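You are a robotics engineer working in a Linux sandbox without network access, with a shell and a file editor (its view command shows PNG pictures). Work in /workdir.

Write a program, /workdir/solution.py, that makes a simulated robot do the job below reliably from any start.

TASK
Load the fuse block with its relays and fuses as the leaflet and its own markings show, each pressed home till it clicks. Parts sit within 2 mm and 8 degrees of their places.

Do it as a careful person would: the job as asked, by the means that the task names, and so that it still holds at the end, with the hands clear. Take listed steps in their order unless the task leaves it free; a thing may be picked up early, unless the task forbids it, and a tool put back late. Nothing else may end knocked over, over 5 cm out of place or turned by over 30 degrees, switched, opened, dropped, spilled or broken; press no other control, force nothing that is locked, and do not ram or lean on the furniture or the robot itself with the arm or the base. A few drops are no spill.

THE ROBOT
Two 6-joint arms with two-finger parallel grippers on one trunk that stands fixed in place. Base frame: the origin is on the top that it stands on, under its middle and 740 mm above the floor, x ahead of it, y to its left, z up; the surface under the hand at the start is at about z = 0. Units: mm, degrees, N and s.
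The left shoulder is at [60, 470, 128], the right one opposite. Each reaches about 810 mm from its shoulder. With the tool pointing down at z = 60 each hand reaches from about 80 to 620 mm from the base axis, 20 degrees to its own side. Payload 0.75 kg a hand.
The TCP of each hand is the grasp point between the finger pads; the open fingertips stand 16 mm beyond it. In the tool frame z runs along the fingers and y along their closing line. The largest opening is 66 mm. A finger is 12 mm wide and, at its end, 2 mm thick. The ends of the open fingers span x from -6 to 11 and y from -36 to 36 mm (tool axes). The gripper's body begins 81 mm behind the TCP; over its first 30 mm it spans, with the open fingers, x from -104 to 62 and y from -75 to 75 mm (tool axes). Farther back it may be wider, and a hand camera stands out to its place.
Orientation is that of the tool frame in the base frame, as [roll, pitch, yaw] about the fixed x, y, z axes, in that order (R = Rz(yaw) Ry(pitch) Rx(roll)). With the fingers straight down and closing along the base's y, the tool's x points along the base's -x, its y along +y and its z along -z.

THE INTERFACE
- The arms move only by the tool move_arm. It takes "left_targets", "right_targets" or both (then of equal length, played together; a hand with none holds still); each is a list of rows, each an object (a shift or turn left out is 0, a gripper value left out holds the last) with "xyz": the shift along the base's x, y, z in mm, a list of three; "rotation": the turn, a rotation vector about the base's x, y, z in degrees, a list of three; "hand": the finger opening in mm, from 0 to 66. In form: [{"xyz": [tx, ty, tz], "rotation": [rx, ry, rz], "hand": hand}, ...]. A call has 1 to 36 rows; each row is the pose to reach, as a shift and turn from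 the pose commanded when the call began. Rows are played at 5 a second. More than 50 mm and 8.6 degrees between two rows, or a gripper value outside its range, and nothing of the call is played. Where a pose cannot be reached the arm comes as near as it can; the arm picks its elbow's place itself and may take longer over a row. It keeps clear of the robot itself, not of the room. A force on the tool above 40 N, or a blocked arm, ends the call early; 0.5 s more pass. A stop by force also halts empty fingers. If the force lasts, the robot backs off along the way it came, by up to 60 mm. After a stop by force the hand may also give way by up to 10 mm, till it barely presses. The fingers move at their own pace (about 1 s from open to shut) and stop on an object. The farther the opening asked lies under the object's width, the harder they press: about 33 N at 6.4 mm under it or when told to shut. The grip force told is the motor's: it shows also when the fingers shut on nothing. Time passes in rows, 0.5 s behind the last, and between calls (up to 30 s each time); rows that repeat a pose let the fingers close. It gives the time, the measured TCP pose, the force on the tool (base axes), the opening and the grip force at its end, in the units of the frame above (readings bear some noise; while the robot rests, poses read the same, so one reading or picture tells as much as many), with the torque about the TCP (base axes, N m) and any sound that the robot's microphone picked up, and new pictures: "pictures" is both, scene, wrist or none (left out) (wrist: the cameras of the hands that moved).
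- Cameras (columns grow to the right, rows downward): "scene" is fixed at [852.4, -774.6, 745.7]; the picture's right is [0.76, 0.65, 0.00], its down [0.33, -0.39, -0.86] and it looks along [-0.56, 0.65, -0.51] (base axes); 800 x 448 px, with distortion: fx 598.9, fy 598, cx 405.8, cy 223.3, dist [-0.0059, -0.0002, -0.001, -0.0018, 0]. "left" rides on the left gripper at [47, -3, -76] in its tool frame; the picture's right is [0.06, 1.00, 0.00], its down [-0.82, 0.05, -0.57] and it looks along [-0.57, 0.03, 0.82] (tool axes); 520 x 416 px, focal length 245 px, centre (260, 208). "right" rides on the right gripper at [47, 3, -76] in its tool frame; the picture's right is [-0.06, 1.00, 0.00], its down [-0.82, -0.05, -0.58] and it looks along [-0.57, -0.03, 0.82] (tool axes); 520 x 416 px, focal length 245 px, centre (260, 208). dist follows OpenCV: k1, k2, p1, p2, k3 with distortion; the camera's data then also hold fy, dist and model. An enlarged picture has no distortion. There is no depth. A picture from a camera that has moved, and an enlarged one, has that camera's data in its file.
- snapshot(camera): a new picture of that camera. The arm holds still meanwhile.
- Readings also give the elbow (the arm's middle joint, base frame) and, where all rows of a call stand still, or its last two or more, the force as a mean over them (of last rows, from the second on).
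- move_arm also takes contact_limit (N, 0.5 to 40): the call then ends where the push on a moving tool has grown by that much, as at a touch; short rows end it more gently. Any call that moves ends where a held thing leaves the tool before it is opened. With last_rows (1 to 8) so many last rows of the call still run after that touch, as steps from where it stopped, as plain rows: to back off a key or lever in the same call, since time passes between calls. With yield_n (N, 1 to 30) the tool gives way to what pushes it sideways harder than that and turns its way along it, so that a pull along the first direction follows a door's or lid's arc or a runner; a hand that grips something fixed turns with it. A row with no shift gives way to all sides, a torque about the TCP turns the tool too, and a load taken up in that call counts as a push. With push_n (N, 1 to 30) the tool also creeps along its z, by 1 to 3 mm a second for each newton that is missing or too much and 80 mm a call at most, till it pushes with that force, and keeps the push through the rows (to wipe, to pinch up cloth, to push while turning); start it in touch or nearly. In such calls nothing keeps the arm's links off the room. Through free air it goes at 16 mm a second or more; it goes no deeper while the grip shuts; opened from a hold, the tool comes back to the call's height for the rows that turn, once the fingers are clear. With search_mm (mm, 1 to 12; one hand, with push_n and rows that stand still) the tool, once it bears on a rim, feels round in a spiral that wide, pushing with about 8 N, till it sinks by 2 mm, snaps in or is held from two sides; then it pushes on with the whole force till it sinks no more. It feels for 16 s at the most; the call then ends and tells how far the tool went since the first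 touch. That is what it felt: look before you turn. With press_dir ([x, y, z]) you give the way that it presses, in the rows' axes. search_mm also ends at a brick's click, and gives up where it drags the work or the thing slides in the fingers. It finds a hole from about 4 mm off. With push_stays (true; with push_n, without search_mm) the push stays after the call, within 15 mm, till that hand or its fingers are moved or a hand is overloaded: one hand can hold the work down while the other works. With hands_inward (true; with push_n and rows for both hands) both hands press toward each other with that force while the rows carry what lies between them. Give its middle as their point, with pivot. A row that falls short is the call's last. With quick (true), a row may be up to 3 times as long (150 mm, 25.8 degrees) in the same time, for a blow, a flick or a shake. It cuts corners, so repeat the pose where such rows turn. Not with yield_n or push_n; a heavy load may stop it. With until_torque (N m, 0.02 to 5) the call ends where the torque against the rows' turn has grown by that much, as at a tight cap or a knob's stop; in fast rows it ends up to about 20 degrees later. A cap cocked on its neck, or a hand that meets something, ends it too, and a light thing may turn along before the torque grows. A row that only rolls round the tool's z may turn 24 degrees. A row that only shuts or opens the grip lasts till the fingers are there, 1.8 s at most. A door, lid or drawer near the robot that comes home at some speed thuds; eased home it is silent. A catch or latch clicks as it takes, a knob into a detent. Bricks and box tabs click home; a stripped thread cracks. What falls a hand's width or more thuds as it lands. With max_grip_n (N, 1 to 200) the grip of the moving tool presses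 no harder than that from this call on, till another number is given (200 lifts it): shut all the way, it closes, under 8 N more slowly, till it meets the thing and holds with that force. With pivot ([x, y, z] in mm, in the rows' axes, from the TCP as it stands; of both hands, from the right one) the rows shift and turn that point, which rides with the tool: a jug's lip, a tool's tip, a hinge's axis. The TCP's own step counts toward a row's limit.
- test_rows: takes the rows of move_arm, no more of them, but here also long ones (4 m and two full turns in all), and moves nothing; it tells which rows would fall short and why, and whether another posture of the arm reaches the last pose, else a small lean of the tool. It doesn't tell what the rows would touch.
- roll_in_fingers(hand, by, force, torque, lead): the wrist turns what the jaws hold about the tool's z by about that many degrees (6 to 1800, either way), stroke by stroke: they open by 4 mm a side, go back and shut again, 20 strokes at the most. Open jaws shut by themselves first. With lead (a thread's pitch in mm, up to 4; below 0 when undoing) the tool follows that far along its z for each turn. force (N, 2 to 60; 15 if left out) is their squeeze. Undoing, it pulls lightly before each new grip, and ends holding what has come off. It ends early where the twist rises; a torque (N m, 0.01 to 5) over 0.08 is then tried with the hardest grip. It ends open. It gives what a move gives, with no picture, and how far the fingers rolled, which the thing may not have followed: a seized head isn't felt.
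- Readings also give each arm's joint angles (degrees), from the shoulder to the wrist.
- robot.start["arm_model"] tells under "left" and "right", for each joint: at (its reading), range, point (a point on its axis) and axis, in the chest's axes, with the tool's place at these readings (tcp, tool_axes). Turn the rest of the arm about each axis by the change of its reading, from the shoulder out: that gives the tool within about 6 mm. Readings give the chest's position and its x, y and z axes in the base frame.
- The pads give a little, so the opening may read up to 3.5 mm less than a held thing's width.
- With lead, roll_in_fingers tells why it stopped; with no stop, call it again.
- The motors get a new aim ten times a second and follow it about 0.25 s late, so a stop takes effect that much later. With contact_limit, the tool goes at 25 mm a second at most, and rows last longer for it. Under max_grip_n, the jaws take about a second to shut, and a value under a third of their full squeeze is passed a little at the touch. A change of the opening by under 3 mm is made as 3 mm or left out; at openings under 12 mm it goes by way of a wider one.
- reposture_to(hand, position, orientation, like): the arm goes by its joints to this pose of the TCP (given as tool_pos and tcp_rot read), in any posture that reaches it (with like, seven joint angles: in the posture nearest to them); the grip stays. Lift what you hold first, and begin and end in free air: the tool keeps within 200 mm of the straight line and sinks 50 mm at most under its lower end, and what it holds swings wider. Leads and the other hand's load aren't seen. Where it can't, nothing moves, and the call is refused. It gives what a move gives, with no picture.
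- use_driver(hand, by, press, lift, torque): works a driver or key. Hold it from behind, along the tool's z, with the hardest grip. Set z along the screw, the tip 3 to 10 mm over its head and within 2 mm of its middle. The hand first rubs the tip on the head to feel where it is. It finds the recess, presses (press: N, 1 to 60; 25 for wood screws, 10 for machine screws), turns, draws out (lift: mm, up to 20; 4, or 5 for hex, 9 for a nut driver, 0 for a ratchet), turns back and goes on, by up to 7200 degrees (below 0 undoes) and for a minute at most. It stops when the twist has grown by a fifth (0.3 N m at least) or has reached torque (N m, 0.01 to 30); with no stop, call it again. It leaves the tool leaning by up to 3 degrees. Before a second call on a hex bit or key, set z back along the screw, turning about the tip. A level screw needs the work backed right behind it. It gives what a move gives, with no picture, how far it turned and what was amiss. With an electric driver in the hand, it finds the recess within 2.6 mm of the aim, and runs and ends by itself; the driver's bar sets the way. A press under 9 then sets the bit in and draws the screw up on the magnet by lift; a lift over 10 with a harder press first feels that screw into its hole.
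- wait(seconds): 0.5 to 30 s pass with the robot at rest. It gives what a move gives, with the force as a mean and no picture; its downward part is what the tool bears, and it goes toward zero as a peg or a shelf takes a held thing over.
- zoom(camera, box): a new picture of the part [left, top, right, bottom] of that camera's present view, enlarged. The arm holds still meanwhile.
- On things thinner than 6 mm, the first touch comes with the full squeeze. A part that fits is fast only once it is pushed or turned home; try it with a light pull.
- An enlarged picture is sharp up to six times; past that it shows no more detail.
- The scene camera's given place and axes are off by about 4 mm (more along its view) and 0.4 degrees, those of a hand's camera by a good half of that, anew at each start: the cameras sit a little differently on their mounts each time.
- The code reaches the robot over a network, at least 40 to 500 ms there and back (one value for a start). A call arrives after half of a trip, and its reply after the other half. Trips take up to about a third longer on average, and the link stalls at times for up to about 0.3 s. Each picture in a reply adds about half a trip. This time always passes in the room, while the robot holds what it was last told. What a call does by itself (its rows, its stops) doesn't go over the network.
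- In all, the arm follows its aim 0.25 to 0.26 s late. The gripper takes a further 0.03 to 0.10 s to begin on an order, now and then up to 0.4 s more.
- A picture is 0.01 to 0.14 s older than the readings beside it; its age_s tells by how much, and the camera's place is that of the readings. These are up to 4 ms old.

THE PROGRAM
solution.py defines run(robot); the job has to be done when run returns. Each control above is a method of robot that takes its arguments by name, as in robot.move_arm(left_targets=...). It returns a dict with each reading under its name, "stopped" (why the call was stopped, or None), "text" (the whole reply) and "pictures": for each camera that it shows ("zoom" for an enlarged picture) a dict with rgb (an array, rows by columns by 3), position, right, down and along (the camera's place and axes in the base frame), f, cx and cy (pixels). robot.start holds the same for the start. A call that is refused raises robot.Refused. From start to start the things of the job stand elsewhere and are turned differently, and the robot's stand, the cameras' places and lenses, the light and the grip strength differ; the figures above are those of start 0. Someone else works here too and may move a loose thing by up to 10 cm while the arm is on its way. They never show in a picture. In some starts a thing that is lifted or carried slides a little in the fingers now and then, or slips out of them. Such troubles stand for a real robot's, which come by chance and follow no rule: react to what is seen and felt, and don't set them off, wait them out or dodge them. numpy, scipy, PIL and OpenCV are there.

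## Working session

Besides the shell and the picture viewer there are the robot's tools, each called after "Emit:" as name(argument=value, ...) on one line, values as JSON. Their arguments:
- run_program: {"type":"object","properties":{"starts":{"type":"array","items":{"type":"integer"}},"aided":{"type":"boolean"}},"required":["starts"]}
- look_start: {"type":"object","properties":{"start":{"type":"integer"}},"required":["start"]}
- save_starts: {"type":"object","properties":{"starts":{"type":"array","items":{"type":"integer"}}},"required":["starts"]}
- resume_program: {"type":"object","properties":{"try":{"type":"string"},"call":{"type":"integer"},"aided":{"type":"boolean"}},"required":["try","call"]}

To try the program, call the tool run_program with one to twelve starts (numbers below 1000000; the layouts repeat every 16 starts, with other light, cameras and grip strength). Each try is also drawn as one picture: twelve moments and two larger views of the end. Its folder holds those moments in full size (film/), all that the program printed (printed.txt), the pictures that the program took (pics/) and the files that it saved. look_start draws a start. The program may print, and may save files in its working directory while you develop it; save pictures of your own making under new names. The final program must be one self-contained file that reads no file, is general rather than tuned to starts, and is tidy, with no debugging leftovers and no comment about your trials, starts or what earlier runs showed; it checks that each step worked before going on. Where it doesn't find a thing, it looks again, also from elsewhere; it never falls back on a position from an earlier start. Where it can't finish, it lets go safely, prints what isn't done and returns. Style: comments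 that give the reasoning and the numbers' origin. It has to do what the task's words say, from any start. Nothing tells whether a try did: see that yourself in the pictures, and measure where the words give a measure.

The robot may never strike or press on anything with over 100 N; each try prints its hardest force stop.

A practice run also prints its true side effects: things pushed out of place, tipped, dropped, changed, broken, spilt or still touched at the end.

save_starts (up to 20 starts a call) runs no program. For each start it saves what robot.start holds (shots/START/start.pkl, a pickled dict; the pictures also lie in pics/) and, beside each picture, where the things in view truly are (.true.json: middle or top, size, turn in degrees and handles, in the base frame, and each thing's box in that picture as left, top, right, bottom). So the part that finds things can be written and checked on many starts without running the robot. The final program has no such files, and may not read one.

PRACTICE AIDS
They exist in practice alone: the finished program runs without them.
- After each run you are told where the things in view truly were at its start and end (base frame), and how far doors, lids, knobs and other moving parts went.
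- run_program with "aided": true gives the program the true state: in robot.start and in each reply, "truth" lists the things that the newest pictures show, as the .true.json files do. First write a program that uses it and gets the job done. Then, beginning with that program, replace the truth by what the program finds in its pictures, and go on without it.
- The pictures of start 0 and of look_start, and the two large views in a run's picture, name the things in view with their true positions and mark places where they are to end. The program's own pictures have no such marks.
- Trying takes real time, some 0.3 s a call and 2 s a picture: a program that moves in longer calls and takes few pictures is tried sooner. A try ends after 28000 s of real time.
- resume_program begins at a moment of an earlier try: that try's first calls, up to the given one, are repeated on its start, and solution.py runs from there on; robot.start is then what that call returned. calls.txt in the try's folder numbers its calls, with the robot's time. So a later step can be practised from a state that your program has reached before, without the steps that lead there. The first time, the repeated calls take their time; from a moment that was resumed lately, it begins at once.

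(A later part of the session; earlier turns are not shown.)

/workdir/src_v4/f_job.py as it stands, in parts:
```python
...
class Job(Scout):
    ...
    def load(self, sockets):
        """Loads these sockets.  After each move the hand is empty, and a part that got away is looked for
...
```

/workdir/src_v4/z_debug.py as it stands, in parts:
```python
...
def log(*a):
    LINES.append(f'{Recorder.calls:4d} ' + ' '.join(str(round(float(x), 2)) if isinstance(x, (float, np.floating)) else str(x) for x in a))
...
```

```bash
cd /workdir && cat src/f_job.py; cat tmp/sub.py tmp/rec.py tmp/off.py tmp/off2.py tmp/x_drop.py
```

```text
# ----------------------------------------------------------------------- the job

class Job(Scout):
    """Handles the parts, one at a time."""

    def __init__(self, robot):
        super().__init__(robot)
        self.hold = None  # the held part's pose in the tool's frame, where it is known
        self.jammed = set()  # the sockets whose parts have to come out again

    def plan(self, socket, source):
        for transfer in self.bench.routes(socket, source):
            self.use(transfer.arm)
            if not any(self.arm.meets_robot(T @ transfer.grip) for T in (source, transfer.goal) if T is not None):
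                return transfer
        raise Trouble('no arm can take it where it lies')

    def pick(self, part, source, transfer):
        """Takes the part up, after checking in close pictures that the fingers are round it."""
        arm, grip, opening, goal = transfer
        self.bench.failed.append((arm, source @ grip))  # until it has worked
        self.travel(shift(0, 0, 60) @ source @ grip, hand=opening)
        arm.move(shift(0, 0, 35) @ source @ grip, step=15)
        for attempt in range(8):
            if facing(inv(arm.camera()) @ source) > .15:
                seen = self.measure(part, source, 12 if attempt == 0 else 5, 1 if level(source) else 5)
                if seen is None and attempt == 0:
                    raise Trouble('it is not where it was seen')
                source = source if seen is None else settled(seen)
            miss = (arm.tool() - source @ grip)[:3, 3]
            log('  grip miss', miss)  #D
            if abs(miss).max() < 1.8 + .25 * attempt and abs(miss @ arm.tool()[:3, 1]) < 1.8:
                break
            # The fingertips pass the top only when they are well in line.
            height = 0 if np.hypot(*miss[:2]) < (2.5 if miss[2] > 12 else 5) and miss[2] < 28 else 24
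            arm.move(shift(0, 0, height) @ source @ grip, step=6, contact_limit=20)
            if arm.halted:
                raise Trouble('something is in the way of the fingers')
        else:
            if goal is not None:
                raise Trouble('the fingers could not be brought round it')
        self.hold = None if goal is None else inv(arm.tool()) @ source
        arm.fingers(0)
        if not (arm.holds() if goal is None else self.gripped(part.kind)):
            arm.fingers(opening)
            raise Trouble('the fingers did not close on it')
        self.bench.failed.pop()
        arm.move(shift(0, 0, 20) @ arm.tool(), step=8)

    def gripped(self, kind):
        return abs(self.arm.gap + 1 - abs(self.hold[1, :2]) @ kind.size[:2]) < 3  # the pads give by about 1 mm

    def measure_held(self, part):
        """Brings the hold up to date, and tells whether it could.  The pads leave a part
        free only to slide between them and to turn about their closing line."""
        arm = self.arm
        if not self.gripped(part.kind):
            self.hold = None
            raise Trouble('it slipped in the fingers')
        view = arm.look(apply(arm.tool(), self.hold[:3, 3]), 24)
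        square = aligned(self.hold, 1)
        closing = abs(square[1, :3]) > .5
        spread = np.r_[np.where(closing, 3, 6), np.where(closing, 8, .4)]
        for swings, reach in (((0,), 5), (range(-48, 49, 6), 12)):
            guesses = [inv(arm.mount) @ shift(0, 0, 8) @ turn('y', s) @ shift(0, 0, -8) @ square for s in swings]
            matches = match_face(view, [T for T in guesses if facing(T) > .05], part, reach, reach / 2)
            seen, share = read_face(view, matches, part, spread)
            if share > .85:
                break
        d = to_twist(inv(self.hold) @ arm.mount @ seen)  #D
        log('  held', round(share, 2), d[:3], np.degrees(d[3:]), 'SLID' * bool(abs(d[[0, 2]]).max() > 2 or abs(d[4]) > .05))  #D
        keep(kind='held', part=name(part), view=view, hold=self.hold, new=arm.mount @ seen, mount=arm.mount, share=share)  #D
        if share > GOOD_FACE:
            self.hold = arm.mount @ seen
        return share > GOOD_FACE

    def check_hold(self, part):
        """As measure_held, which may fail only where the camera grazes the part's top."""
        if not self.measure_held(part) and facing(inv(self.arm.mount) @ self.hold) > .3:
            self.hold = None
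            raise Trouble('its top no longer shows between the fingers')

    def tips(self, kind, goal):
        """Where the held part's lower end is, from where it is to be."""
        end = (0, 0, -kind.size[2])
        return apply(self.arm.tool() @ self.hold, end) - apply(goal, end)

    def align(self, part, entry, by_deck):
        """Brings the part's lower end 4 mm over the opening, whose chamfer catches 1 mm to each side."""
        for attempt in range(8):
            if by_deck:
                self.see_block()
            self.check_hold(part)
            if self.bench.room(entry @ inv(self.hold), BODY, 5) < 12:  # it has yet to sink by 10 mm
                raise Trouble('it slid so far that the hand has no room')
            miss = self.tips(part.kind, entry)
            log('  hover', miss, np.degrees(to_twist(self.arm.tool() @ self.hold)[3:]))  #D
            if np.hypot(*miss[:2]) < .8 + .15 * attempt and miss[2] < 7:
                return
            height = 4 if miss[2] < 25 and np.hypot(*miss[:2]) < 5 else 18
            self.arm.move(shift(0, 0, height) @ entry @ inv(self.hold), step=8)
        if np.linalg.norm(self.tips(part.kind, entry) - (0, 0, 4)) > 4:
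            raise Trouble('it could not be brought over the opening')

    def release(self, opening):
        """The aim stays put while the fingers open: 5 N are enough to draw a fuse out again."""
        self.arm.fingers(opening)
        self.arm.move(shift(0, 0, 22) @ self.arm.tool(), step=8)

    # ---- into the socket

    def insert(self, socket):
        """Starts the held part in its socket and pushes."""
        arm, part, kind = self.arm, socket.part, socket.part.kind
        entry = at_height(seat(socket), kind.mouth + kind.size[2])
        self.travel(entry @ inv(self.hold))
        self.robot.clicked = False
        for _ in range(4):
            self.align(part, entry, by_deck=True)
            arm.push_down(kind.push, search_mm=3)
            if self.robot.clicked:
                return
            self.see_block()
            self.measure_held(part)
            tips = self.tips(kind, entry)
            log('  no click, tips', tips)  #D
            if tips[2] < -2.5 and np.hypot(*tips[:2]) < 3:
                return arm.press(shift(0, 0, tips[2]) @ entry @ inv(self.hold))
            arm.move(shift(0, 0, 6 - tips[2]) @ arm.tool(), step=8)
        raise Trouble('its blades did not find the slots')

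    def press_top(self, socket):
        """Presses a started part home with the shut fingertips, which cannot jam it sideways."""
        arm = self.arm
        R = arm.tool()[:3, :3]
        top = seat(socket) @ pose(R) @ shift(np.clip(23 * R[2, 0], -4, 4), 0, -TIP)  # their lower edge near its middle
        arm.move(shift(0, 0, 30) @ top)
        arm.fingers(0)
        for height in (14, 9):
            arm.move(shift(0, 0, height) @ top, step=8)
            self.see_block()
        arm.move(top, step=3)
        arm.press(top)
        arm.move(shift(0, 0, 22) @ arm.tool(), step=8)
        arm.fingers(socket.part.kind.size[1] + 15)

    def make_sure(self, socket):
        """From just above a part in its socket: presses it until it has clicked and is seen to be down."""
        for presses_left in (2, 1, 0):
            self.see_block()
            seen = self.measure(socket.part, shift(0, 0, 2) @ seat(socket), 8, slant=2)
            if seen is None or not in_socket(socket, seen):
                raise Trouble('it does not stand in its socket')
            proud = (seen - seat(socket))[2, 3]
            log('  result', name(socket.part), 'clicked', self.robot.clicked, 'proud', proud)  #D
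            # Before the click it stands 2 mm proud, and the camera tells that within 1.3 mm.
            if (proud < 2.3 and self.robot.clicked) or (proud < .6 and not presses_left):
                return
            if presses_left:
                self.robot.clicked = False
                self.press_top(socket)
        self.jammed.add(socket)
        raise Trouble('it would not click home')

    # ---- anywhere else, to take it afresh

    def stand(self, part, pocket):
        """Stands the held part in an empty pocket; gives its pose there."""
        arm, kind = self.arm, part.kind
        # The part would hide the pocket, so the camera looks from 62 mm aside, just over the other parts.
        over = at_height(pocket, CUBE.stored + 8 + kind.size[2]) @ inv(self.hold)
        aside = shift(*-62 * over[:2, 0] / np.hypot(*over[:2, 0]), 0) @ over
        self.travel(aside)
        arm.move(aside, step=15)
        view = arm.look((*pocket[:2, 3], TRAY_TOP), 36)
        keep(kind='pocket', part=name(part), view=view, camera=arm.camera(), pocket=pocket)  #D
        entry = at_height(find_pocket(view, inv(arm.camera()), kind, pocket), TRAY_TOP + kind.size[2])
        arm.move(at_height(entry @ inv(self.hold), over[2, 3]), step=15)
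        self.align(part, entry, by_deck=False)
        for _ in range(2):  # the blades go in first, then the body
            arm.push_down(9, search_mm=5)
            log('  stood', self.tips(kind, entry))  #D
            if self.tips(kind, entry)[2] < kind.stored - entry[2, 3] + 2:
                break
        if self.tips(kind, entry)[2] > -4:
            self.bench.forget(pocket)
            raise Trouble('it did not go into the pocket')
        placed = arm.tool() @ self.hold
        self.release(arm.gap + 10)
        return at_height(aligned(placed, 2), kind.stored)

    def lay_down(self, T):
        """Lowers the held part from 12 mm over the tool pose T till it touches, and lets it go."""
        self.travel(T)
        self.arm.move(shift(0, 0, 12) @ T, step=10)
        self.arm.push_down(3, rows=10)
        self.release(min(self.arm.gap + 16, 66))

    def tumble(self):
        """Lays down a part whose lettering is hidden, with the hand far over, so that it falls on a side."""
        arm = self.arm
        for spot in self.bench.bare_spots(arm.shoulder(), 380):  # there the arm can look from all sides
            for yaw in (0, 45, -45, 90, -90):
                T = shift(*spot[:2], 26) @ turn('z', yaw) @ arm.down(50)
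                if self.bench.allows(arm, T) and not arm.meets_robot(T):
                    return self.lay_down(T)
        raise Trouble('there is no room to lay it down')

    def put_down(self, socket, goal):
        """Frees the hand: at the goal, or without one in a pocket or on the bench."""
        arm, part = self.arm, socket.part
        if goal is None and self.hold is not None:
            goal = next((P for P in self.bench.empty_pockets(part.kind)
                         if lean(P @ inv(self.hold)) < 56 and self.bench.allows(arm, P @ inv(self.hold))), None)
        if goal is None:
            self.tumble()
        elif standing(goal):
            self.bench.loose[socket] = self.stand(part, goal)
        else:
            self.lay_down(goal @ inv(self.hold))
            self.bench.loose[socket] = goal

    # ---- all of it

    def advance(self, socket, source):
        """Takes the part one move toward its seat.  Most need only one."""
        part, self.robot.clicked = socket.part, False
        transfer = self.plan(socket, source)
        log('==', name(part), transfer.arm.side, 'lean', lean(source @ transfer.grip), 'goal', None if transfer.goal is None else to_twist(transfer.goal))  #D
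        if in_socket(socket, source) and socket not in self.jammed:
            self.travel(source @ transfer.grip, hand=transfer.opening)
            self.arm.move(shift(0, 0, 22) @ source @ transfer.grip, step=10)
        else:
            self.pick(part, source, transfer)
            self.jammed.discard(socket)
            if transfer.goal is None or not in_socket(socket, transfer.goal):
                return self.put_down(socket, transfer.goal)
            self.insert(socket)
            self.release(part.kind.size[1] + 15)
        self.make_sure(socket)
        self.bench.done.add(socket)

    def attempt(self, socket, step, *arguments):
        """Takes a step, and tells whether it worked out."""
        try:
            step(socket, *arguments)
            return True
        except (Trouble, self.robot.Refused) as trouble:
            print(f'{name(socket.part)}: {trouble}')
            log('TROUBLE', trouble); self.robot.snapshot(camera='scene'); self.arm.look()  #D
            return False

    def load(self, sockets):
        """Loads these sockets.  After each move the hand is empty, and a part that got away is looked for
        at once, so that the hands can keep clear of it.  A lying part takes up to three moves."""
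        bench, patience = self.bench, dict.fromkeys(sockets, 9)
        while waiting := [s for s in sockets if s not in bench.done and patience[s] > 0]:
            socket, hint = bench.next_of(waiting, self.arm), None
            if socket in bench.loose:
                patience[socket] -= 1 if self.attempt(socket, self.advance, bench.loose.pop(socket)) else 2
                for _ in range(3):
                    if self.arm.holds():
                        self.attempt(socket, self.put_down, None)
                if self.arm.holds():
                    raise Trouble('the hand could not be freed')
                hint = self.arm.tool()[:3, 3]
            if socket not in bench.done and socket not in bench.loose and not self.attempt(socket, self.search, hint):
                patience[socket] = 0

    def run(self):
        for arm in (*self.arms, None):  # out of the scene camera's view
            self.use(arm)
        block = self.find_block()
        keep(kind='block', block=block)  #D
        for arm in self.arms:
            arm.block = block
        for arm in sorted(self.arms, key=lambda arm: -arm.shoulder()[0]):
            self.calibrate(arm)
        for tray in TRAYS[::-1]:
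            self.survey(tray)
        for kind in STEPS:
            self.load([s for s in SOCKETS if s.part.kind == kind])
        self.load(SOCKETS)  # with the trays empty, a part that fell among others may lie free


def run(robot):
    robot = Recorder(robot)  #D
    job = Job(Listening(robot))
    try:
        job.run()
    except (Trouble, robot.Refused) as trouble:
        print(trouble)
    finally:  #D
        robot.save()  #D
    job.use(None)
    for socket in SOCKETS:
        if socket not in job.bench.done:
            print(f'Not done: the {name(socket.part)} is not home in its socket.')
    robot.save()  #D
def sub(f,a,b):
    f='src/'+f; s=open(f).read(); assert s.count(a)==1,(f,a,s.count(a)); open(f,'w').write(s.replace(a,b))
"""compact recovery log: rec.py RUN [a b]"""
import sys,re
a,b=(int(sys.argv[2]),int(sys.argv[3])) if len(sys.argv)>3 else (0,1e9)
last=None;n=0
for l in open(sys.argv[1]+'/log.txt'):
    c=int(l[:5]) if l[:5].strip().isdigit() else None
    if c is None or not a<=c<=b: continue
    t=re.sub(r'\s+',' ',l[5:].strip()); t=re.sub(r'(\d\.\d\d)\d+',r'\1',t).replace('array','').replace('[ ','[')
    if t.startswith(('stock','deck','press','confirm','hover','held','part','grip miss','move miss')) and 'SLID' not in t and '-v' not in sys.argv: continue
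    if t.startswith('deck'): continue
    key=None
    if t.startswith('test'): key='test '+('body' if "body" in t else 'other')
    m=re.match(r'read at (\[.*?\]) ([\d.]+)',t)
    if m and float(m.group(2))<.5: key='read none '+m.group(1)
    if t.startswith('!') and 'body' in t: key='! body'
    if key:
        if key==last: n+=1; continue
        if last: print('    ',last,'x',n)
        last,n=key,1; continue
    if last: print('    ',last,'x',n); last=None
    print(c,t[:150])
import json,pickle,glob,sys,time
exec(''.join(open(f).read() for f in sorted(glob.glob('src/[a-y]_*.py')))+open('src/z_debug.py').read())
POCK={('cube relay','FAN'):(-277,20),('cube relay','PUMP'):(-277,70),('cube relay','MAIN'):(-223,20),('cube relay','START'):(-223,70),('micro relay','HORN'):(-223,-30),('micro relay','WIPE'):(-277,-30),('micro relay','FOG'):(-277,-80),
 ('maxi fuse','50'):(223,35),('maxi fuse','40'):(223,75),('maxi fuse','20'):(277,35),('maxi fuse','60'):(277,75),('cartridge fuse','30'):(223,-45),('cartridge fuse','40'):(223,-5),('cartridge fuse','20'):(223,-85),('cartridge fuse','50'):(277,-5),('cartridge fuse','60'):(277,-85)}
class Fake:
    def __init__(s,st): s.start=st
def setup(s):
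    th={}
    for f in glob.glob(f'shots/{s}/pics/*.true.json'):
        for t in json.load(open(f))['things']: th[t['name']]=t
    fan=th['black cube relay']; B=shift(*fan['centre'][:2],0)@turn('z',fan['yaw'])@shift(277,-20,0)
    job=Job(Fake(pickle.load(open(f'shots/{s}/start.pkl','rb'))))
    for a in job.arms: a.block=B
    for p in PARTS: job.bench.note(p,shift(*POCK[p.kind.name,p.text],p.kind.stored))
    job.bench.note(PARTS[12],shift(277,-45,37.1))
    return job
def tilt(T): return round(-np.degrees(np.arcsin(T[2,0])))
if __name__=='__main__':
  for s in map(int,sys.argv[1:]) if sys.argv[1:] else range(16):
    job=setup(s); b=job.bench; t0=time.time(); arm=job.arms[0]; out=[]
    for kind in STEPS:
        waiting=[x for x in SOCKETS if x.part.kind==kind]
        while waiting:
            so=b.next_of(waiting,arm); waiting.remove(so); src=b.loose.pop(so)
            tr=next(b.transfers(kind,src,seat(so),True),None)
            if tr: arm=tr.arm
            out.append(f'{so.part.text}:'+(f'{tr.arm.side[0]}{tilt(tr.grip)}'+('' if tr.opening==kind.size[1]+20 else f'o{tr.opening-kind.size[1]:.0f}') if tr else 'NONE')); b.done.add(so)
    print(s,' '.join(out),round(time.time()-t0,1),flush=True)
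exec(open('tmp/off.py').read().split("if __name__")[0])
def sim(job,tag):
    b=job.bench; t0=time.time(); arm=job.arms[0]; out=[]
    for kind in STEPS:
        waiting=[x for x in SOCKETS if x.part.kind==kind]
        while waiting:
            so=b.next_of(waiting,arm); waiting.remove(so); src=b.loose.pop(so)
            tr=next(b.routes(so,src),None)
            if tr and tr.goal is not None and not in_socket(so,tr.goal): out.append(f'[via {tr.arm.side[0]}{tilt(src@tr.grip)} {tr.goal[:2,3]}]'); tr=next(b.transfers(kind,tr.goal,seat(so),True),None)
            if tr: arm=tr.arm
            out.append(f'{so.part.text}:'+(f'{tr.arm.side[0]}{tilt(tr.grip)}'+('' if abs(tr.opening-kind.size[1]-20)<.1 else f'o{tr.opening-kind.size[1]:.0f}') if tr else 'NONE')); b.done.add(so)
    print(tag,' '.join(out),round(time.time()-t0,1),flush=True)
for x,y,yaw in [(324,-160,-97),(338,-161,-95),(339,-108,-92),(339,-121,-88),(350,-110,-85),(350,-140,-90),(350,-170,-98),(355,-100,-97),(350,-165,-84),(170,-90,-84),(170,-90,-97),(140,40,95),(140,-40,84),(230,-80,-82),(340,150,-90)]:
    job=setup(5)
    for a in job.arms: a.block=shift(x,y,0)@turn('z',yaw)
    sim(job,(x,y,yaw))


class Job(Job):
    N = 5
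    def pick(self, part, source, transfer):
        super().pick(part, source, transfer)
        if part in self.todrop:
            self.todrop.remove(part); rng = self.rng; arm = self.arm
            for _ in range(30):
                a = rng.uniform(0, 2 * np.pi); r = rng.uniform(40, 100)
                T = shift(source[0, 3] + r * np.cos(a), source[1, 3] + r * np.sin(a), 100) @ from_twist(np.r_[0, 0, 0, rng.normal(0, .25, 2), rng.normal(0, .5)]) @ pose(arm.tool()[:3, :3])
                if self.bench.allows(arm, T): break
            back = arm.tool()
            self.travel(T); arm.move(T); arm.fingers(50); self.travel(back); arm.fingers(0); self.hold = None
            r = self.robot.move_arm(**{arm.side + '_targets': [{}]}, pictures='both')
            for t in r['truth'] if isinstance(r['truth'], list) else r['truth'].get('things', []):
                if t['name'].startswith(part.colour) and part.kind.name.split()[0] in t['name']:
                    log('DROPPED', name(part), apply(inv(arm.block), t.get('centre', t.get('top'))), {k: v for k, v in t.items() if k not in ('centre', 'name', 'box', 'size')})
            raise Trouble('it slipped out of the fingers')

    def load(self, socket):
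        if not hasattr(self, 'rng'):
            self.rng = np.random.default_rng(int(abs(self.robot.start['left_tool_pos'][0]) * 10))
            self.todrop = [PARTS[i] for i in self.rng.permutation(16)[:self.N]]
        if socket.part in self.todrop:
            super().load(socket)
            log('OUTCOME', name(socket.part), socket in self.bench.done); print('OUTCOME', name(socket.part), socket in self.bench.done)


_run = run
def run(robot):
    global print
    import builtins
    print = lambda *a: None if str(a[0]).startswith('Not done') else builtins.print(*a)
    _run(robot)
```

```bash
cd /workdir && ls runs | tail -5; ls runs/024* | head -30; for d in runs/024*/*; do [ -f $d/log.txt ] && echo $d && grep -n "TROUBLE" $d/log.txt; done
```

```text
024_start39
024_start40
024_start42
024_start45
024_start46
runs/024_start32:
calls.txt
film
film.png
log.pkl
log.txt
pics
printed.txt
solution.py

runs/024_start33:
calls.txt
film
film.png
log.pkl
log.txt
pics
printed.txt
solution.py

runs/024_start36:
calls.txt
film
film.png
log.pkl
log.txt
pics
printed.txt
solution.py
```

```bash
cd /workdir && for d in runs/024*; do echo $d; grep "TROUBLE" $d/log.txt; done; grep -n -B22 -A6 "TROUBLE" runs/024_start38/log.txt | cut -c1-220
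```

```text
runs/024_start32
runs/024_start33
runs/024_start36
runs/024_start37
  95 TROUBLE its top no longer shows between the fingers
 320 TROUBLE something is in the way of the fingers
runs/024_start38
 127 TROUBLE something is in the way of the fingers
 224 TROUBLE it would not click home
runs/024_start39
runs/024_start40
  55 TROUBLE its top no longer shows between the fingers
 400 TROUBLE it is not where it was seen
 598 TROUBLE the left hand is caught
1191 TROUBLE the left hand is caught
runs/024_start42
runs/024_start45
runs/024_start46
72-  98   deck 3 [ 0.13  0.18 -0.02] [ 0.03 -0.02 -0.09]
73-  99   held 0.92 [-0.01 -0.    0.01] [ 0.01  0.01 -0.01] 
74-  99   hover [ 1.28 -0.63  2.67] [-0.12 -0.03 -0.15]
75- 101   deck 3 [ 0.07 -0.17 -0.23] [ 0.    0.   -0.12]
76- 102   held 0.92 [ 0.04  0.   -0.03] [-0.01 -0.03 -0.01] 
77- 102   hover [0.89 0.26 3.55] [-0.04  0.03 -0.12]
78- 103   ! stopped in row 1 (left hand): it sank and bears again, or is held from two sides [reset] ['the left tool went since the first touch: [-0.3, -1.6, -4.0]'] [2.81 4.57 7.4 ] 26.8
79- 105   deck 3 [0.2  0.35 0.24] [ 0.03 -0.05 -0.02]
80- 106   held 0.92 [0.18 0.01 0.46] [-0.07  2.89 -0.  ] SLID
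81- 106   no click, tips [ 0.92  0.12 -6.65]
82- 107   press 8 [ 0.26  0.42 18.2 ] [ 0.82  0.23 -0.33] 0.2
83- 108   press 14 [ 0.7   0.06 16.5 ] [ 0.83  0.12 -0.3 ] 0.17
84- 109   !  ['heard: snap'] [ 5.39  4.89 19.6 ] 26.8
85- 109   press 19 [ 5.39  4.89 19.6 ] [ 0.82  0.13 -3.87] 0.29
86- 113   deck 4 [ 0.02 -0.37 -0.11] [-0.01  0.01 -0.2 ]
87- 114   part 0.93 [-92.58  49.95  72.56] [ 0.24 -0.7  -0.35]
88- 114   result black cube relay FAN clicked True proud -0.74
89- 119 == blue cube relay MAIN right lean 20.0 goal [31.  50.  73.3  0.   0.   0. ]
90- 122   move miss [ 2.14  2.47 -7.97] [ 0.32 -0.51 -0.43 -0.1   0.24  0.1 ] [0 1 1 1 0 0]
91- 125   part 0.91 [-222.01   19.78   37.22] [-0.32  0.31 -0.36]
92- 125   grip miss [ 0.13 -2.74 38.3 ]
93- 126   move miss [ 3.71  2.35 -9.54] [ 0.31 -0.67 -0.36  0.14 -0.01  0.45] [0 1 1 0 0 0]
94: 127 TROUBLE something is in the way of the fingers
95- 129 SEARCH blue cube relay MAIN [-214.84   22.23   46.36]
96- 130   move miss [ 0.5   4.31 -7.19] [ 0.28 -0.76  0.11  0.35 -0.   -0.12] [0 1 0 0 1 1]
97- 138 stock blue cube relay MAIN 0.95 [-221.67   19.83   40.2 ]
98- 143 == blue cube relay MAIN right lean 28.0 goal [31.  50.  73.3  0.   0.   0. ]
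99- 146   move miss [ 2.42  2.79 -8.08] [ 0.38 -0.48 -0.55 -0.25  0.4   0.4 ] [0 1 1 1 0 0]
100- 148   move miss [ 0.76 -0.17 -8.68] [ 0.   -0.9   0.22  0.12 -0.23  0.19] [1 1 1 1 0 0]
--
137- 193   deck 5 [0.07 0.23 0.1 ] [ 0.06 -0.12 -0.1 ]
138- 195   press 8 [-2.77  4.07 14.  ] [-1.42  3.05  1.88] 0.72
139- 196   press 14 [-1.26  5.11 20.7 ] [-1.29  2.88  1.79] 0.66
140- 197   press 19 [-1.94  4.85 26.7 ] [-0.98  2.92  1.5 ] 0.61
141- 198   press 23 [-4.69  5.31 26.1 ] [-0.58  2.76  1.41] 0.64
142- 199   press 27 [-4.48  5.22 31.1 ] [-0.58  2.76  1.41] 0.63
143- 200   press 30 [-3.01  3.35 36.  ] [-0.64  2.46  1.22] 0.61
144- 204   deck 7 [ 0.37 -0.36 -0.12] [0.08 0.31 0.08]
145- 205   part 0.91 [32.69 50.19 74.57] [-1.09  4.4  -0.18]
146- 205   result blue cube relay MAIN clicked False proud 1.27
147- 209   deck 6 [-0.11 -0.14  0.31] [ 0.18 -0.13 -0.01]
148- 211   deck 6 [ 0.18  0.16 -0.09] [-0.04 -0.02  0.02]
149- 213   press 8 [ 0.08  0.21 12.8 ] [-0.38  0.57  1.67] 0.22
150- 214   press 14 [-0.77  1.84 17.6 ] [-0.4   0.56  1.48] 0.27
151- 215   press 19 [-0.52  0.25 23.2 ] [0.15 0.44 1.29] 0.11
152- 216   press 23 [-1.25  1.6  25.1 ] [0.24 0.35 1.2 ] 0.19
153- 217   press 27 [-4.18  1.84 29.3 ] [0.23 0.45 1.1 ] 0.19
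154- 218   press 30 [-2.89  2.05 33.4 ] [0.32 0.44 0.99] 0.22
155- 219   press 33 [-4.59  0.8  32.8 ] [0.34 0.34 0.99] 0.26
156- 223   deck 8 [0.02 0.35 0.02] [-0.12  0.19  0.01]
157- 224   part 0.92 [32.46 51.09 74.02] [-2.58  3.99 -0.16]
158- 224   result blue cube relay MAIN clicked False proud 0.72
159: 224 TROUBLE it would not click home
160- 226 SEARCH blue cube relay MAIN [ 34.94  53.66 113.31]
161- 227   move miss [-1.11  2.24 -5.66] [ 0.12 -0.91  0.5   0.02  0.02 -0.19] [1 1 0 0 1 1]
162- 234   spots [(0.3136359453201294, array([27.8 , 52.23, 50.  ])), (0.28454840183258057, array([32.08, 53.66, 50.  ])), (0.20263893902301788, array([24.94, 47.94, 50.  ])), (0.12848304212093353, array([142.08,  27.94,
163- 236   read at [34.94 53.66 58.  ] 0.91 [32.42 52.18 75.58] [-2.6   3.7  -0.13]
164- 238 == blue cube relay MAIN right lean 0.0 goal [31.  50.  73.3  0.   0.   0. ]
165- 241   part 0.91 [32.95 50.84 75.42] [-1.01  2.11 -0.46]
```

```bash
cd /workdir && sed -n 100,137p runs/024_start38/log.txt | cut -c1-200; sed -n 165,200p runs/024_start38/log.txt | cut -c1-200; echo; grep -B12 -A3 "in the way" runs/024_start37/log.txt | cut -c1-200
```

```text
 148   move miss [ 0.76 -0.17 -8.68] [ 0.   -0.9   0.22  0.12 -0.23  0.19] [1 1 1 1 0 0]
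 150   part 0.91 [-222.12   20.12   36.38] [-0.1  0.6 -0.5]
 150   grip miss [ 1.92 -0.9  25.34]
 152   part 0.91 [-221.42   19.73   36.73] [-0.2   0.35 -0.45]
 152   grip miss [-1.58 -0.61 -4.15]
 154   part 0.91 [-221.86   19.95   36.6 ] [-0.21  0.46 -0.48]
 154   grip miss [ 1.99  2.9  -1.99]
 156   part 0.91 [-221.69   20.03   36.61] [-0.23  0.4  -0.47]
 156   grip miss [ 0.59  0.67 -0.85]
 160   move miss [ 4.91  0.09 -1.07] [ 0.58  0.25 -0.45  0.07 -0.36  0.28] [0 0 1 1 1 0]
 161   deck 5 [-2.47 -0.28  1.47] [-0.13  0.05  0.38]
 162   held 0.91 [-0.09  3.32 -0.27] [-0.77 -0.01 -0.2 ] 
 162   hover [ 2.51  2.35 44.21] [-1.19 -0.26  0.03]
 164   deck 4 [-0.01  0.09 -0.17] [0.02 0.04 0.06]
 165   held 0.91 [ 0.23 -0.02  0.13] [ 0.02 -0.11  0.08] 
 165   hover [-0.12 -0.35 18.87] [ 0.03 -0.14  0.42]
 167   deck 4 [-0.06 -0.09 -0.28] [-0.13  0.16  0.09]
 168   held 0.91 [-0.28  0.03 -0.15] [0.01 0.11 0.02] 
 168   hover [-1.56  0.61  3.76] [0.24 0.5  0.07]
 170   deck 4 [-0.33  0.17 -0.23] [0.03 0.08 0.06]
 171   held 0.91 [ 0.23 -0.03  0.12] [ 0.04 -0.07 -0.01] 
 171   hover [-1.   -0.01  3.15] [0.32 0.11 0.2 ]
 172   ! stopped in row 1 (right hand): it sank and bears again, or is held from two sides [reset] ['the right tool went since the first touch: [-5.3, -3.8, -5.8]'] [ 1.43 -0.27  3.9 ] 26.8
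 174   deck 4 [ 0.06 -0.23  0.4 ] [0.01 0.   0.06]
 175   held 0.91 [ 0.1  -0.04  0.16] [0.08 0.28 0.09] 
 175   no click, tips [-1.52 -0.29 -5.3 ]
 176   press 8 [-1.93  0.23 10.5 ] [-1.04 -0.49 -0.65] 0.33
 177   press 14 [-1.47  0.67 16.1 ] [-0.92 -0.48 -1.16] 0.2
 178   press 19 [-1.39 -0.12 18.5 ] [-0.29 -0.62 -2.16] 0.09
 179   press 23 [-2.83  1.36 19.9 ] [ 0.06 -0.65 -2.96] 0.36
 180   press 27 [-4.81  3.29 20.6 ] [ 0.05 -0.66 -3.05] 0.33
 181   press 30 [-5.14  3.66 23.  ] [ 0.17 -0.75 -3.16] 0.36
 182   press 33 [-8.88  6.14 24.2 ] [ 0.29 -0.81 -3.44] 0.5
 186   deck 5 [ 0.03 -0.11  0.21] [0.05 0.1  0.03]
 187   part 0.91 [32.4  48.87 75.71] [ 0.88  4.08 -0.14]
 187   result blue cube relay MAIN clicked False proud 2.41
 191   deck 5 [-0.51  0.01 -0.24] [-0.2  -0.2   0.01]
 193   deck 5 [0.07 0.23 0.1 ] [ 0.06 -0.12 -0.1 ]
 241   part 0.91 [32.95 50.84 75.42] [-1.01  2.11 -0.46]
 241   grip miss [-0.06  0.15 34.3 ]
 243   part 0.91 [32.79 50.75 75.26] [-1.16  2.38 -0.4 ]
 243   grip miss [-0.02 -0.33 25.52]
 245   part 0.91 [32.93 50.73 75.  ] [-1.67  2.77 -0.41]
 245   grip miss [-0.29 -0.09 -0.88]
 250   deck 8 [0.13 0.22 0.9 ] [ 0.02 -0.09  0.11]
 251   held 0.91 [-1.2   2.17 -0.46] [0.06 3.51 0.07] SLID
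 251   hover [-5.23  1.78 46.32] [0.08 3.3  0.18]
 253   deck 9 [-0.16  0.02 -0.2 ] [-0.01 -0.07 -0.13]
 254   held 0.91 [-0.11  0.04 -0.21] [0.05 0.25 0.02] 
 254   hover [-0.14  1.21 17.58] [ 0.11  0.26 -0.12]
 256   deck 9 [ 0.34 -0.06 -0.3 ] [ 0.   -0.02  0.06]
 257   held 0.91 [-0.02  0.01 -0.03] [-0.02  0.05 -0.01] 
 257   hover [-1.11 -0.08  3.32] [-0.03  0.33 -0.09]
 259   deck 9 [-0.    0.24  0.29] [0.02 0.02 0.02]
 260   held 0.91 [0. 0. 0.] [ 0.    0.   -0.02] 
 260   hover [-0.41 -0.63  4.25] [ 0.   -0.04 -0.1 ]
 261   ! stopped in row 1 (right hand): it sank and bears again, or is held from two sides [reset] ['the right tool went since the first touch: [-2.7, -2.2, -6.3]'] [-0.14  0.49  8.1 ] 26.8
 263   deck 10 [-0.18 -0.04 -0.16] [-0.   -0.02  0.  ]
 264   held 0.91 [0.16 0.09 0.45] [-0.14  0.36 -0.09] 
 264   no click, tips [-1.07 -0.28 -5.15]
 265   press 8 [-2.26  1.71 12.4 ] [-0.98 -0.55 -0.2 ] 0.45
 266   press 14 [-0.65  0.54 16.1 ] [-0.38 -0.38 -1.78] 0.13
 267   press 19 [-2.14  1.52 20.9 ] [ 0.05 -0.55 -2.49] 0.07
 268   press 23 [-0.94  0.42 23.4 ] [ 0.06 -0.65 -2.59] 0.07
 269   !  ['heard: snap'] [-5.03  1.26 23.6 ] 26.8
 269   press 27 [-5.03  1.26 23.6 ] [ 0.03 -0.37 -5.58] 0.27
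 273   deck 12 [ 0.42 -0.06 -0.17] [-0.01  0.08 -0.07]
 274   part 0.91 [32.62 49.54 73.9 ] [-0.33  2.98 -0.26]
 274   result blue cube relay MAIN clicked True proud 0.6
 276 == brown cube relay START right lean 26.0 goal [93.  50.  73.3  0.   0.   0. ]
 279   move miss [ 1.14 -2.02 -4.66] [-0.09  0.13 -1.02 -0.07  0.42  0.38] [1 1 1 1 0 0]
 280   part 0.94 [-221.81   68.38   38.63] [-4.87  0.86  3.8 ]
 280   grip miss [ 1.29 -2.46 31.9 ]
 282   part 0.95 [-222.15   69.04   38.42] [-5.16  0.81  3.81]

 305   press 8 [ 3.5  -0.58 14.6 ] [-0.12  1.41  3.99] 0.54
 306   press 14 [ 1.61 -1.62 20.  ] [0.57 1.47 3.57] 0.38
 307   !  ['heard: snap'] [ 1.22 -0.05 24.4 ] 0.0
 307   press 19 [ 1.22 -0.05 24.4 ] [0.46 1.45 3.08] 0.25
 311   deck 20 [ 0.21  0.65 -0.26] [-0.14  0.11  0.11]
 312   part 0.97 [-47.37   0.24  72.66] [-2.42  3.41  0.06]
 312   result green micro relay FOG clicked True proud -0.64
 314 == black micro relay WIPE right lean 24.0 goal [ 0.  -1.  73.3  0.   0.   0. ]
 315   move miss [ 0.82  0.72 -9.7 ] [ 0.06 -0.93  0.17  0.1  -0.18  0.05] [1 1 0 0 1 1]
 318   part 0.95 [-277.3   -32.02   35.61] [ 0.32  0.44 -0.01]
 318   grip miss [ 1.93  4.22 40.  ]
 319   move miss [ 1.77 -0.37 -8.67] [ 0.02 -0.91  0.38  0.06 -0.63  0.3 ] [1 1 1 1 0 0]
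 320 TROUBLE something is in the way of the fingers
 322 SEARCH black micro relay WIPE [-271.7   -32.61   44.83]
 323   move miss [-2.48 -1.29 -7.73] [-0.24 -0.73 -0.06  0.13  0.24 -0.37] [1 1 0 0 1 1]
 331 stock black micro relay WIPE 0.95 [-276.33  -27.63   40.2 ]
```

```bash
cd /workdir && cat > tmp/mv.py <<'E'
import pickle,sys,glob,numpy as np
np.set_printoptions(precision=2,suppress=True,linewidth=200)
for d in sorted(glob.glob(sys.argv[1])):
    L=pickle.load(open(d+'/log.pkl','rb'))
    for side in ('left','right'):
        M=[m for m in L if m['kind']=='move' and m['side']==side and not m['halted']]
        n=np.array([np.linalg.norm(m['miss']) for m in M])
        print(d[5:],side,len(n),'med %.1f p90 %.1f max %.1f >8: %d'%(np.median(n),np.percentile(n,90),n.max(),(n>8).sum()),np.degrees(M[-1]['lags'][:,1:3]).ravel())
E
python tmp/mv.py 'runs/024*'
```

```text
024_start32 left 120 med 1.2 p90 2.8 max 10.0 >8: 2 [-2.64 -0.85 -0.25  0.05]
024_start32 right 94 med 1.3 p90 2.7 max 6.3 >8: 0 [-2.43 -0.95 -0.03  0.03]
024_start33 left 120 med 1.4 p90 3.2 max 6.4 >8: 0 [-2.61 -0.68 -0.31  0.25]
024_start33 right 96 med 1.6 p90 3.5 max 6.3 >8: 0 [-2.51 -0.92 -0.18  0.02]
024_start36 left 86 med 1.7 p90 3.6 max 6.9 >8: 0 [-2.69 -0.63 -0.04 -0.04]
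024_start36 right 125 med 1.5 p90 3.2 max 7.1 >8: 0 [-2.92 -0.77 -0.15  0.11]
024_start37 left 34 med 1.7 p90 3.5 max 6.7 >8: 0 [-2.53 -0.9  -0.22 -0.15]
024_start37 right 213 med 1.4 p90 3.6 max 9.8 >8: 5 [-2.19 -1.   -0.13  0.12]
024_start38 left 58 med 2.1 p90 5.2 max 9.2 >8: 2 [-2.32 -1.28 -0.32 -0.1 ]
024_start38 right 210 med 1.9 p90 4.1 max 10.5 >8: 6 [-2.62 -0.86  0.11 -0.02]
024_start39 left 67 med 1.9 p90 4.2 max 8.8 >8: 1 [-2.53 -1.12 -0.14 -0.22]
024_start39 right 148 med 1.6 p90 3.4 max 8.6 >8: 1 [-2.68 -0.59 -0.08 -0.03]
024_start40 left 122 med 2.0 p90 3.6 max 10.2 >8: 2 [-2.2  -0.88 -0.02  0.14]
024_start40 right 243 med 2.0 p90 4.3 max 13.7 >8: 9 [-2.73 -0.61 -0.22  0.19]
024_start42 left 87 med 1.6 p90 4.1 max 11.2 >8: 4 [-2.74 -0.65 -0.29  0.3 ]
024_start42 right 122 med 1.5 p90 3.1 max 7.0 >8: 0 [-2.56 -0.76 -0.3   0.16]
024_start45 left 65 med 1.8 p90 3.4 max 6.7 >8: 0 [-2.42 -1.31 -0.2  -0.13]
024_start45 right 150 med 1.6 p90 3.3 max 9.0 >8: 1 [-2.44 -0.68 -0.21  0.04]
024_start46 left 91 med 1.7 p90 3.8 max 6.8 >8: 0 [-2.45 -0.87 -0.19  0.05]
024_start46 right 119 med 1.3 p90 3.3 max 8.7 >8: 1 [-2.29 -0.9  -0.15  0.21]
```

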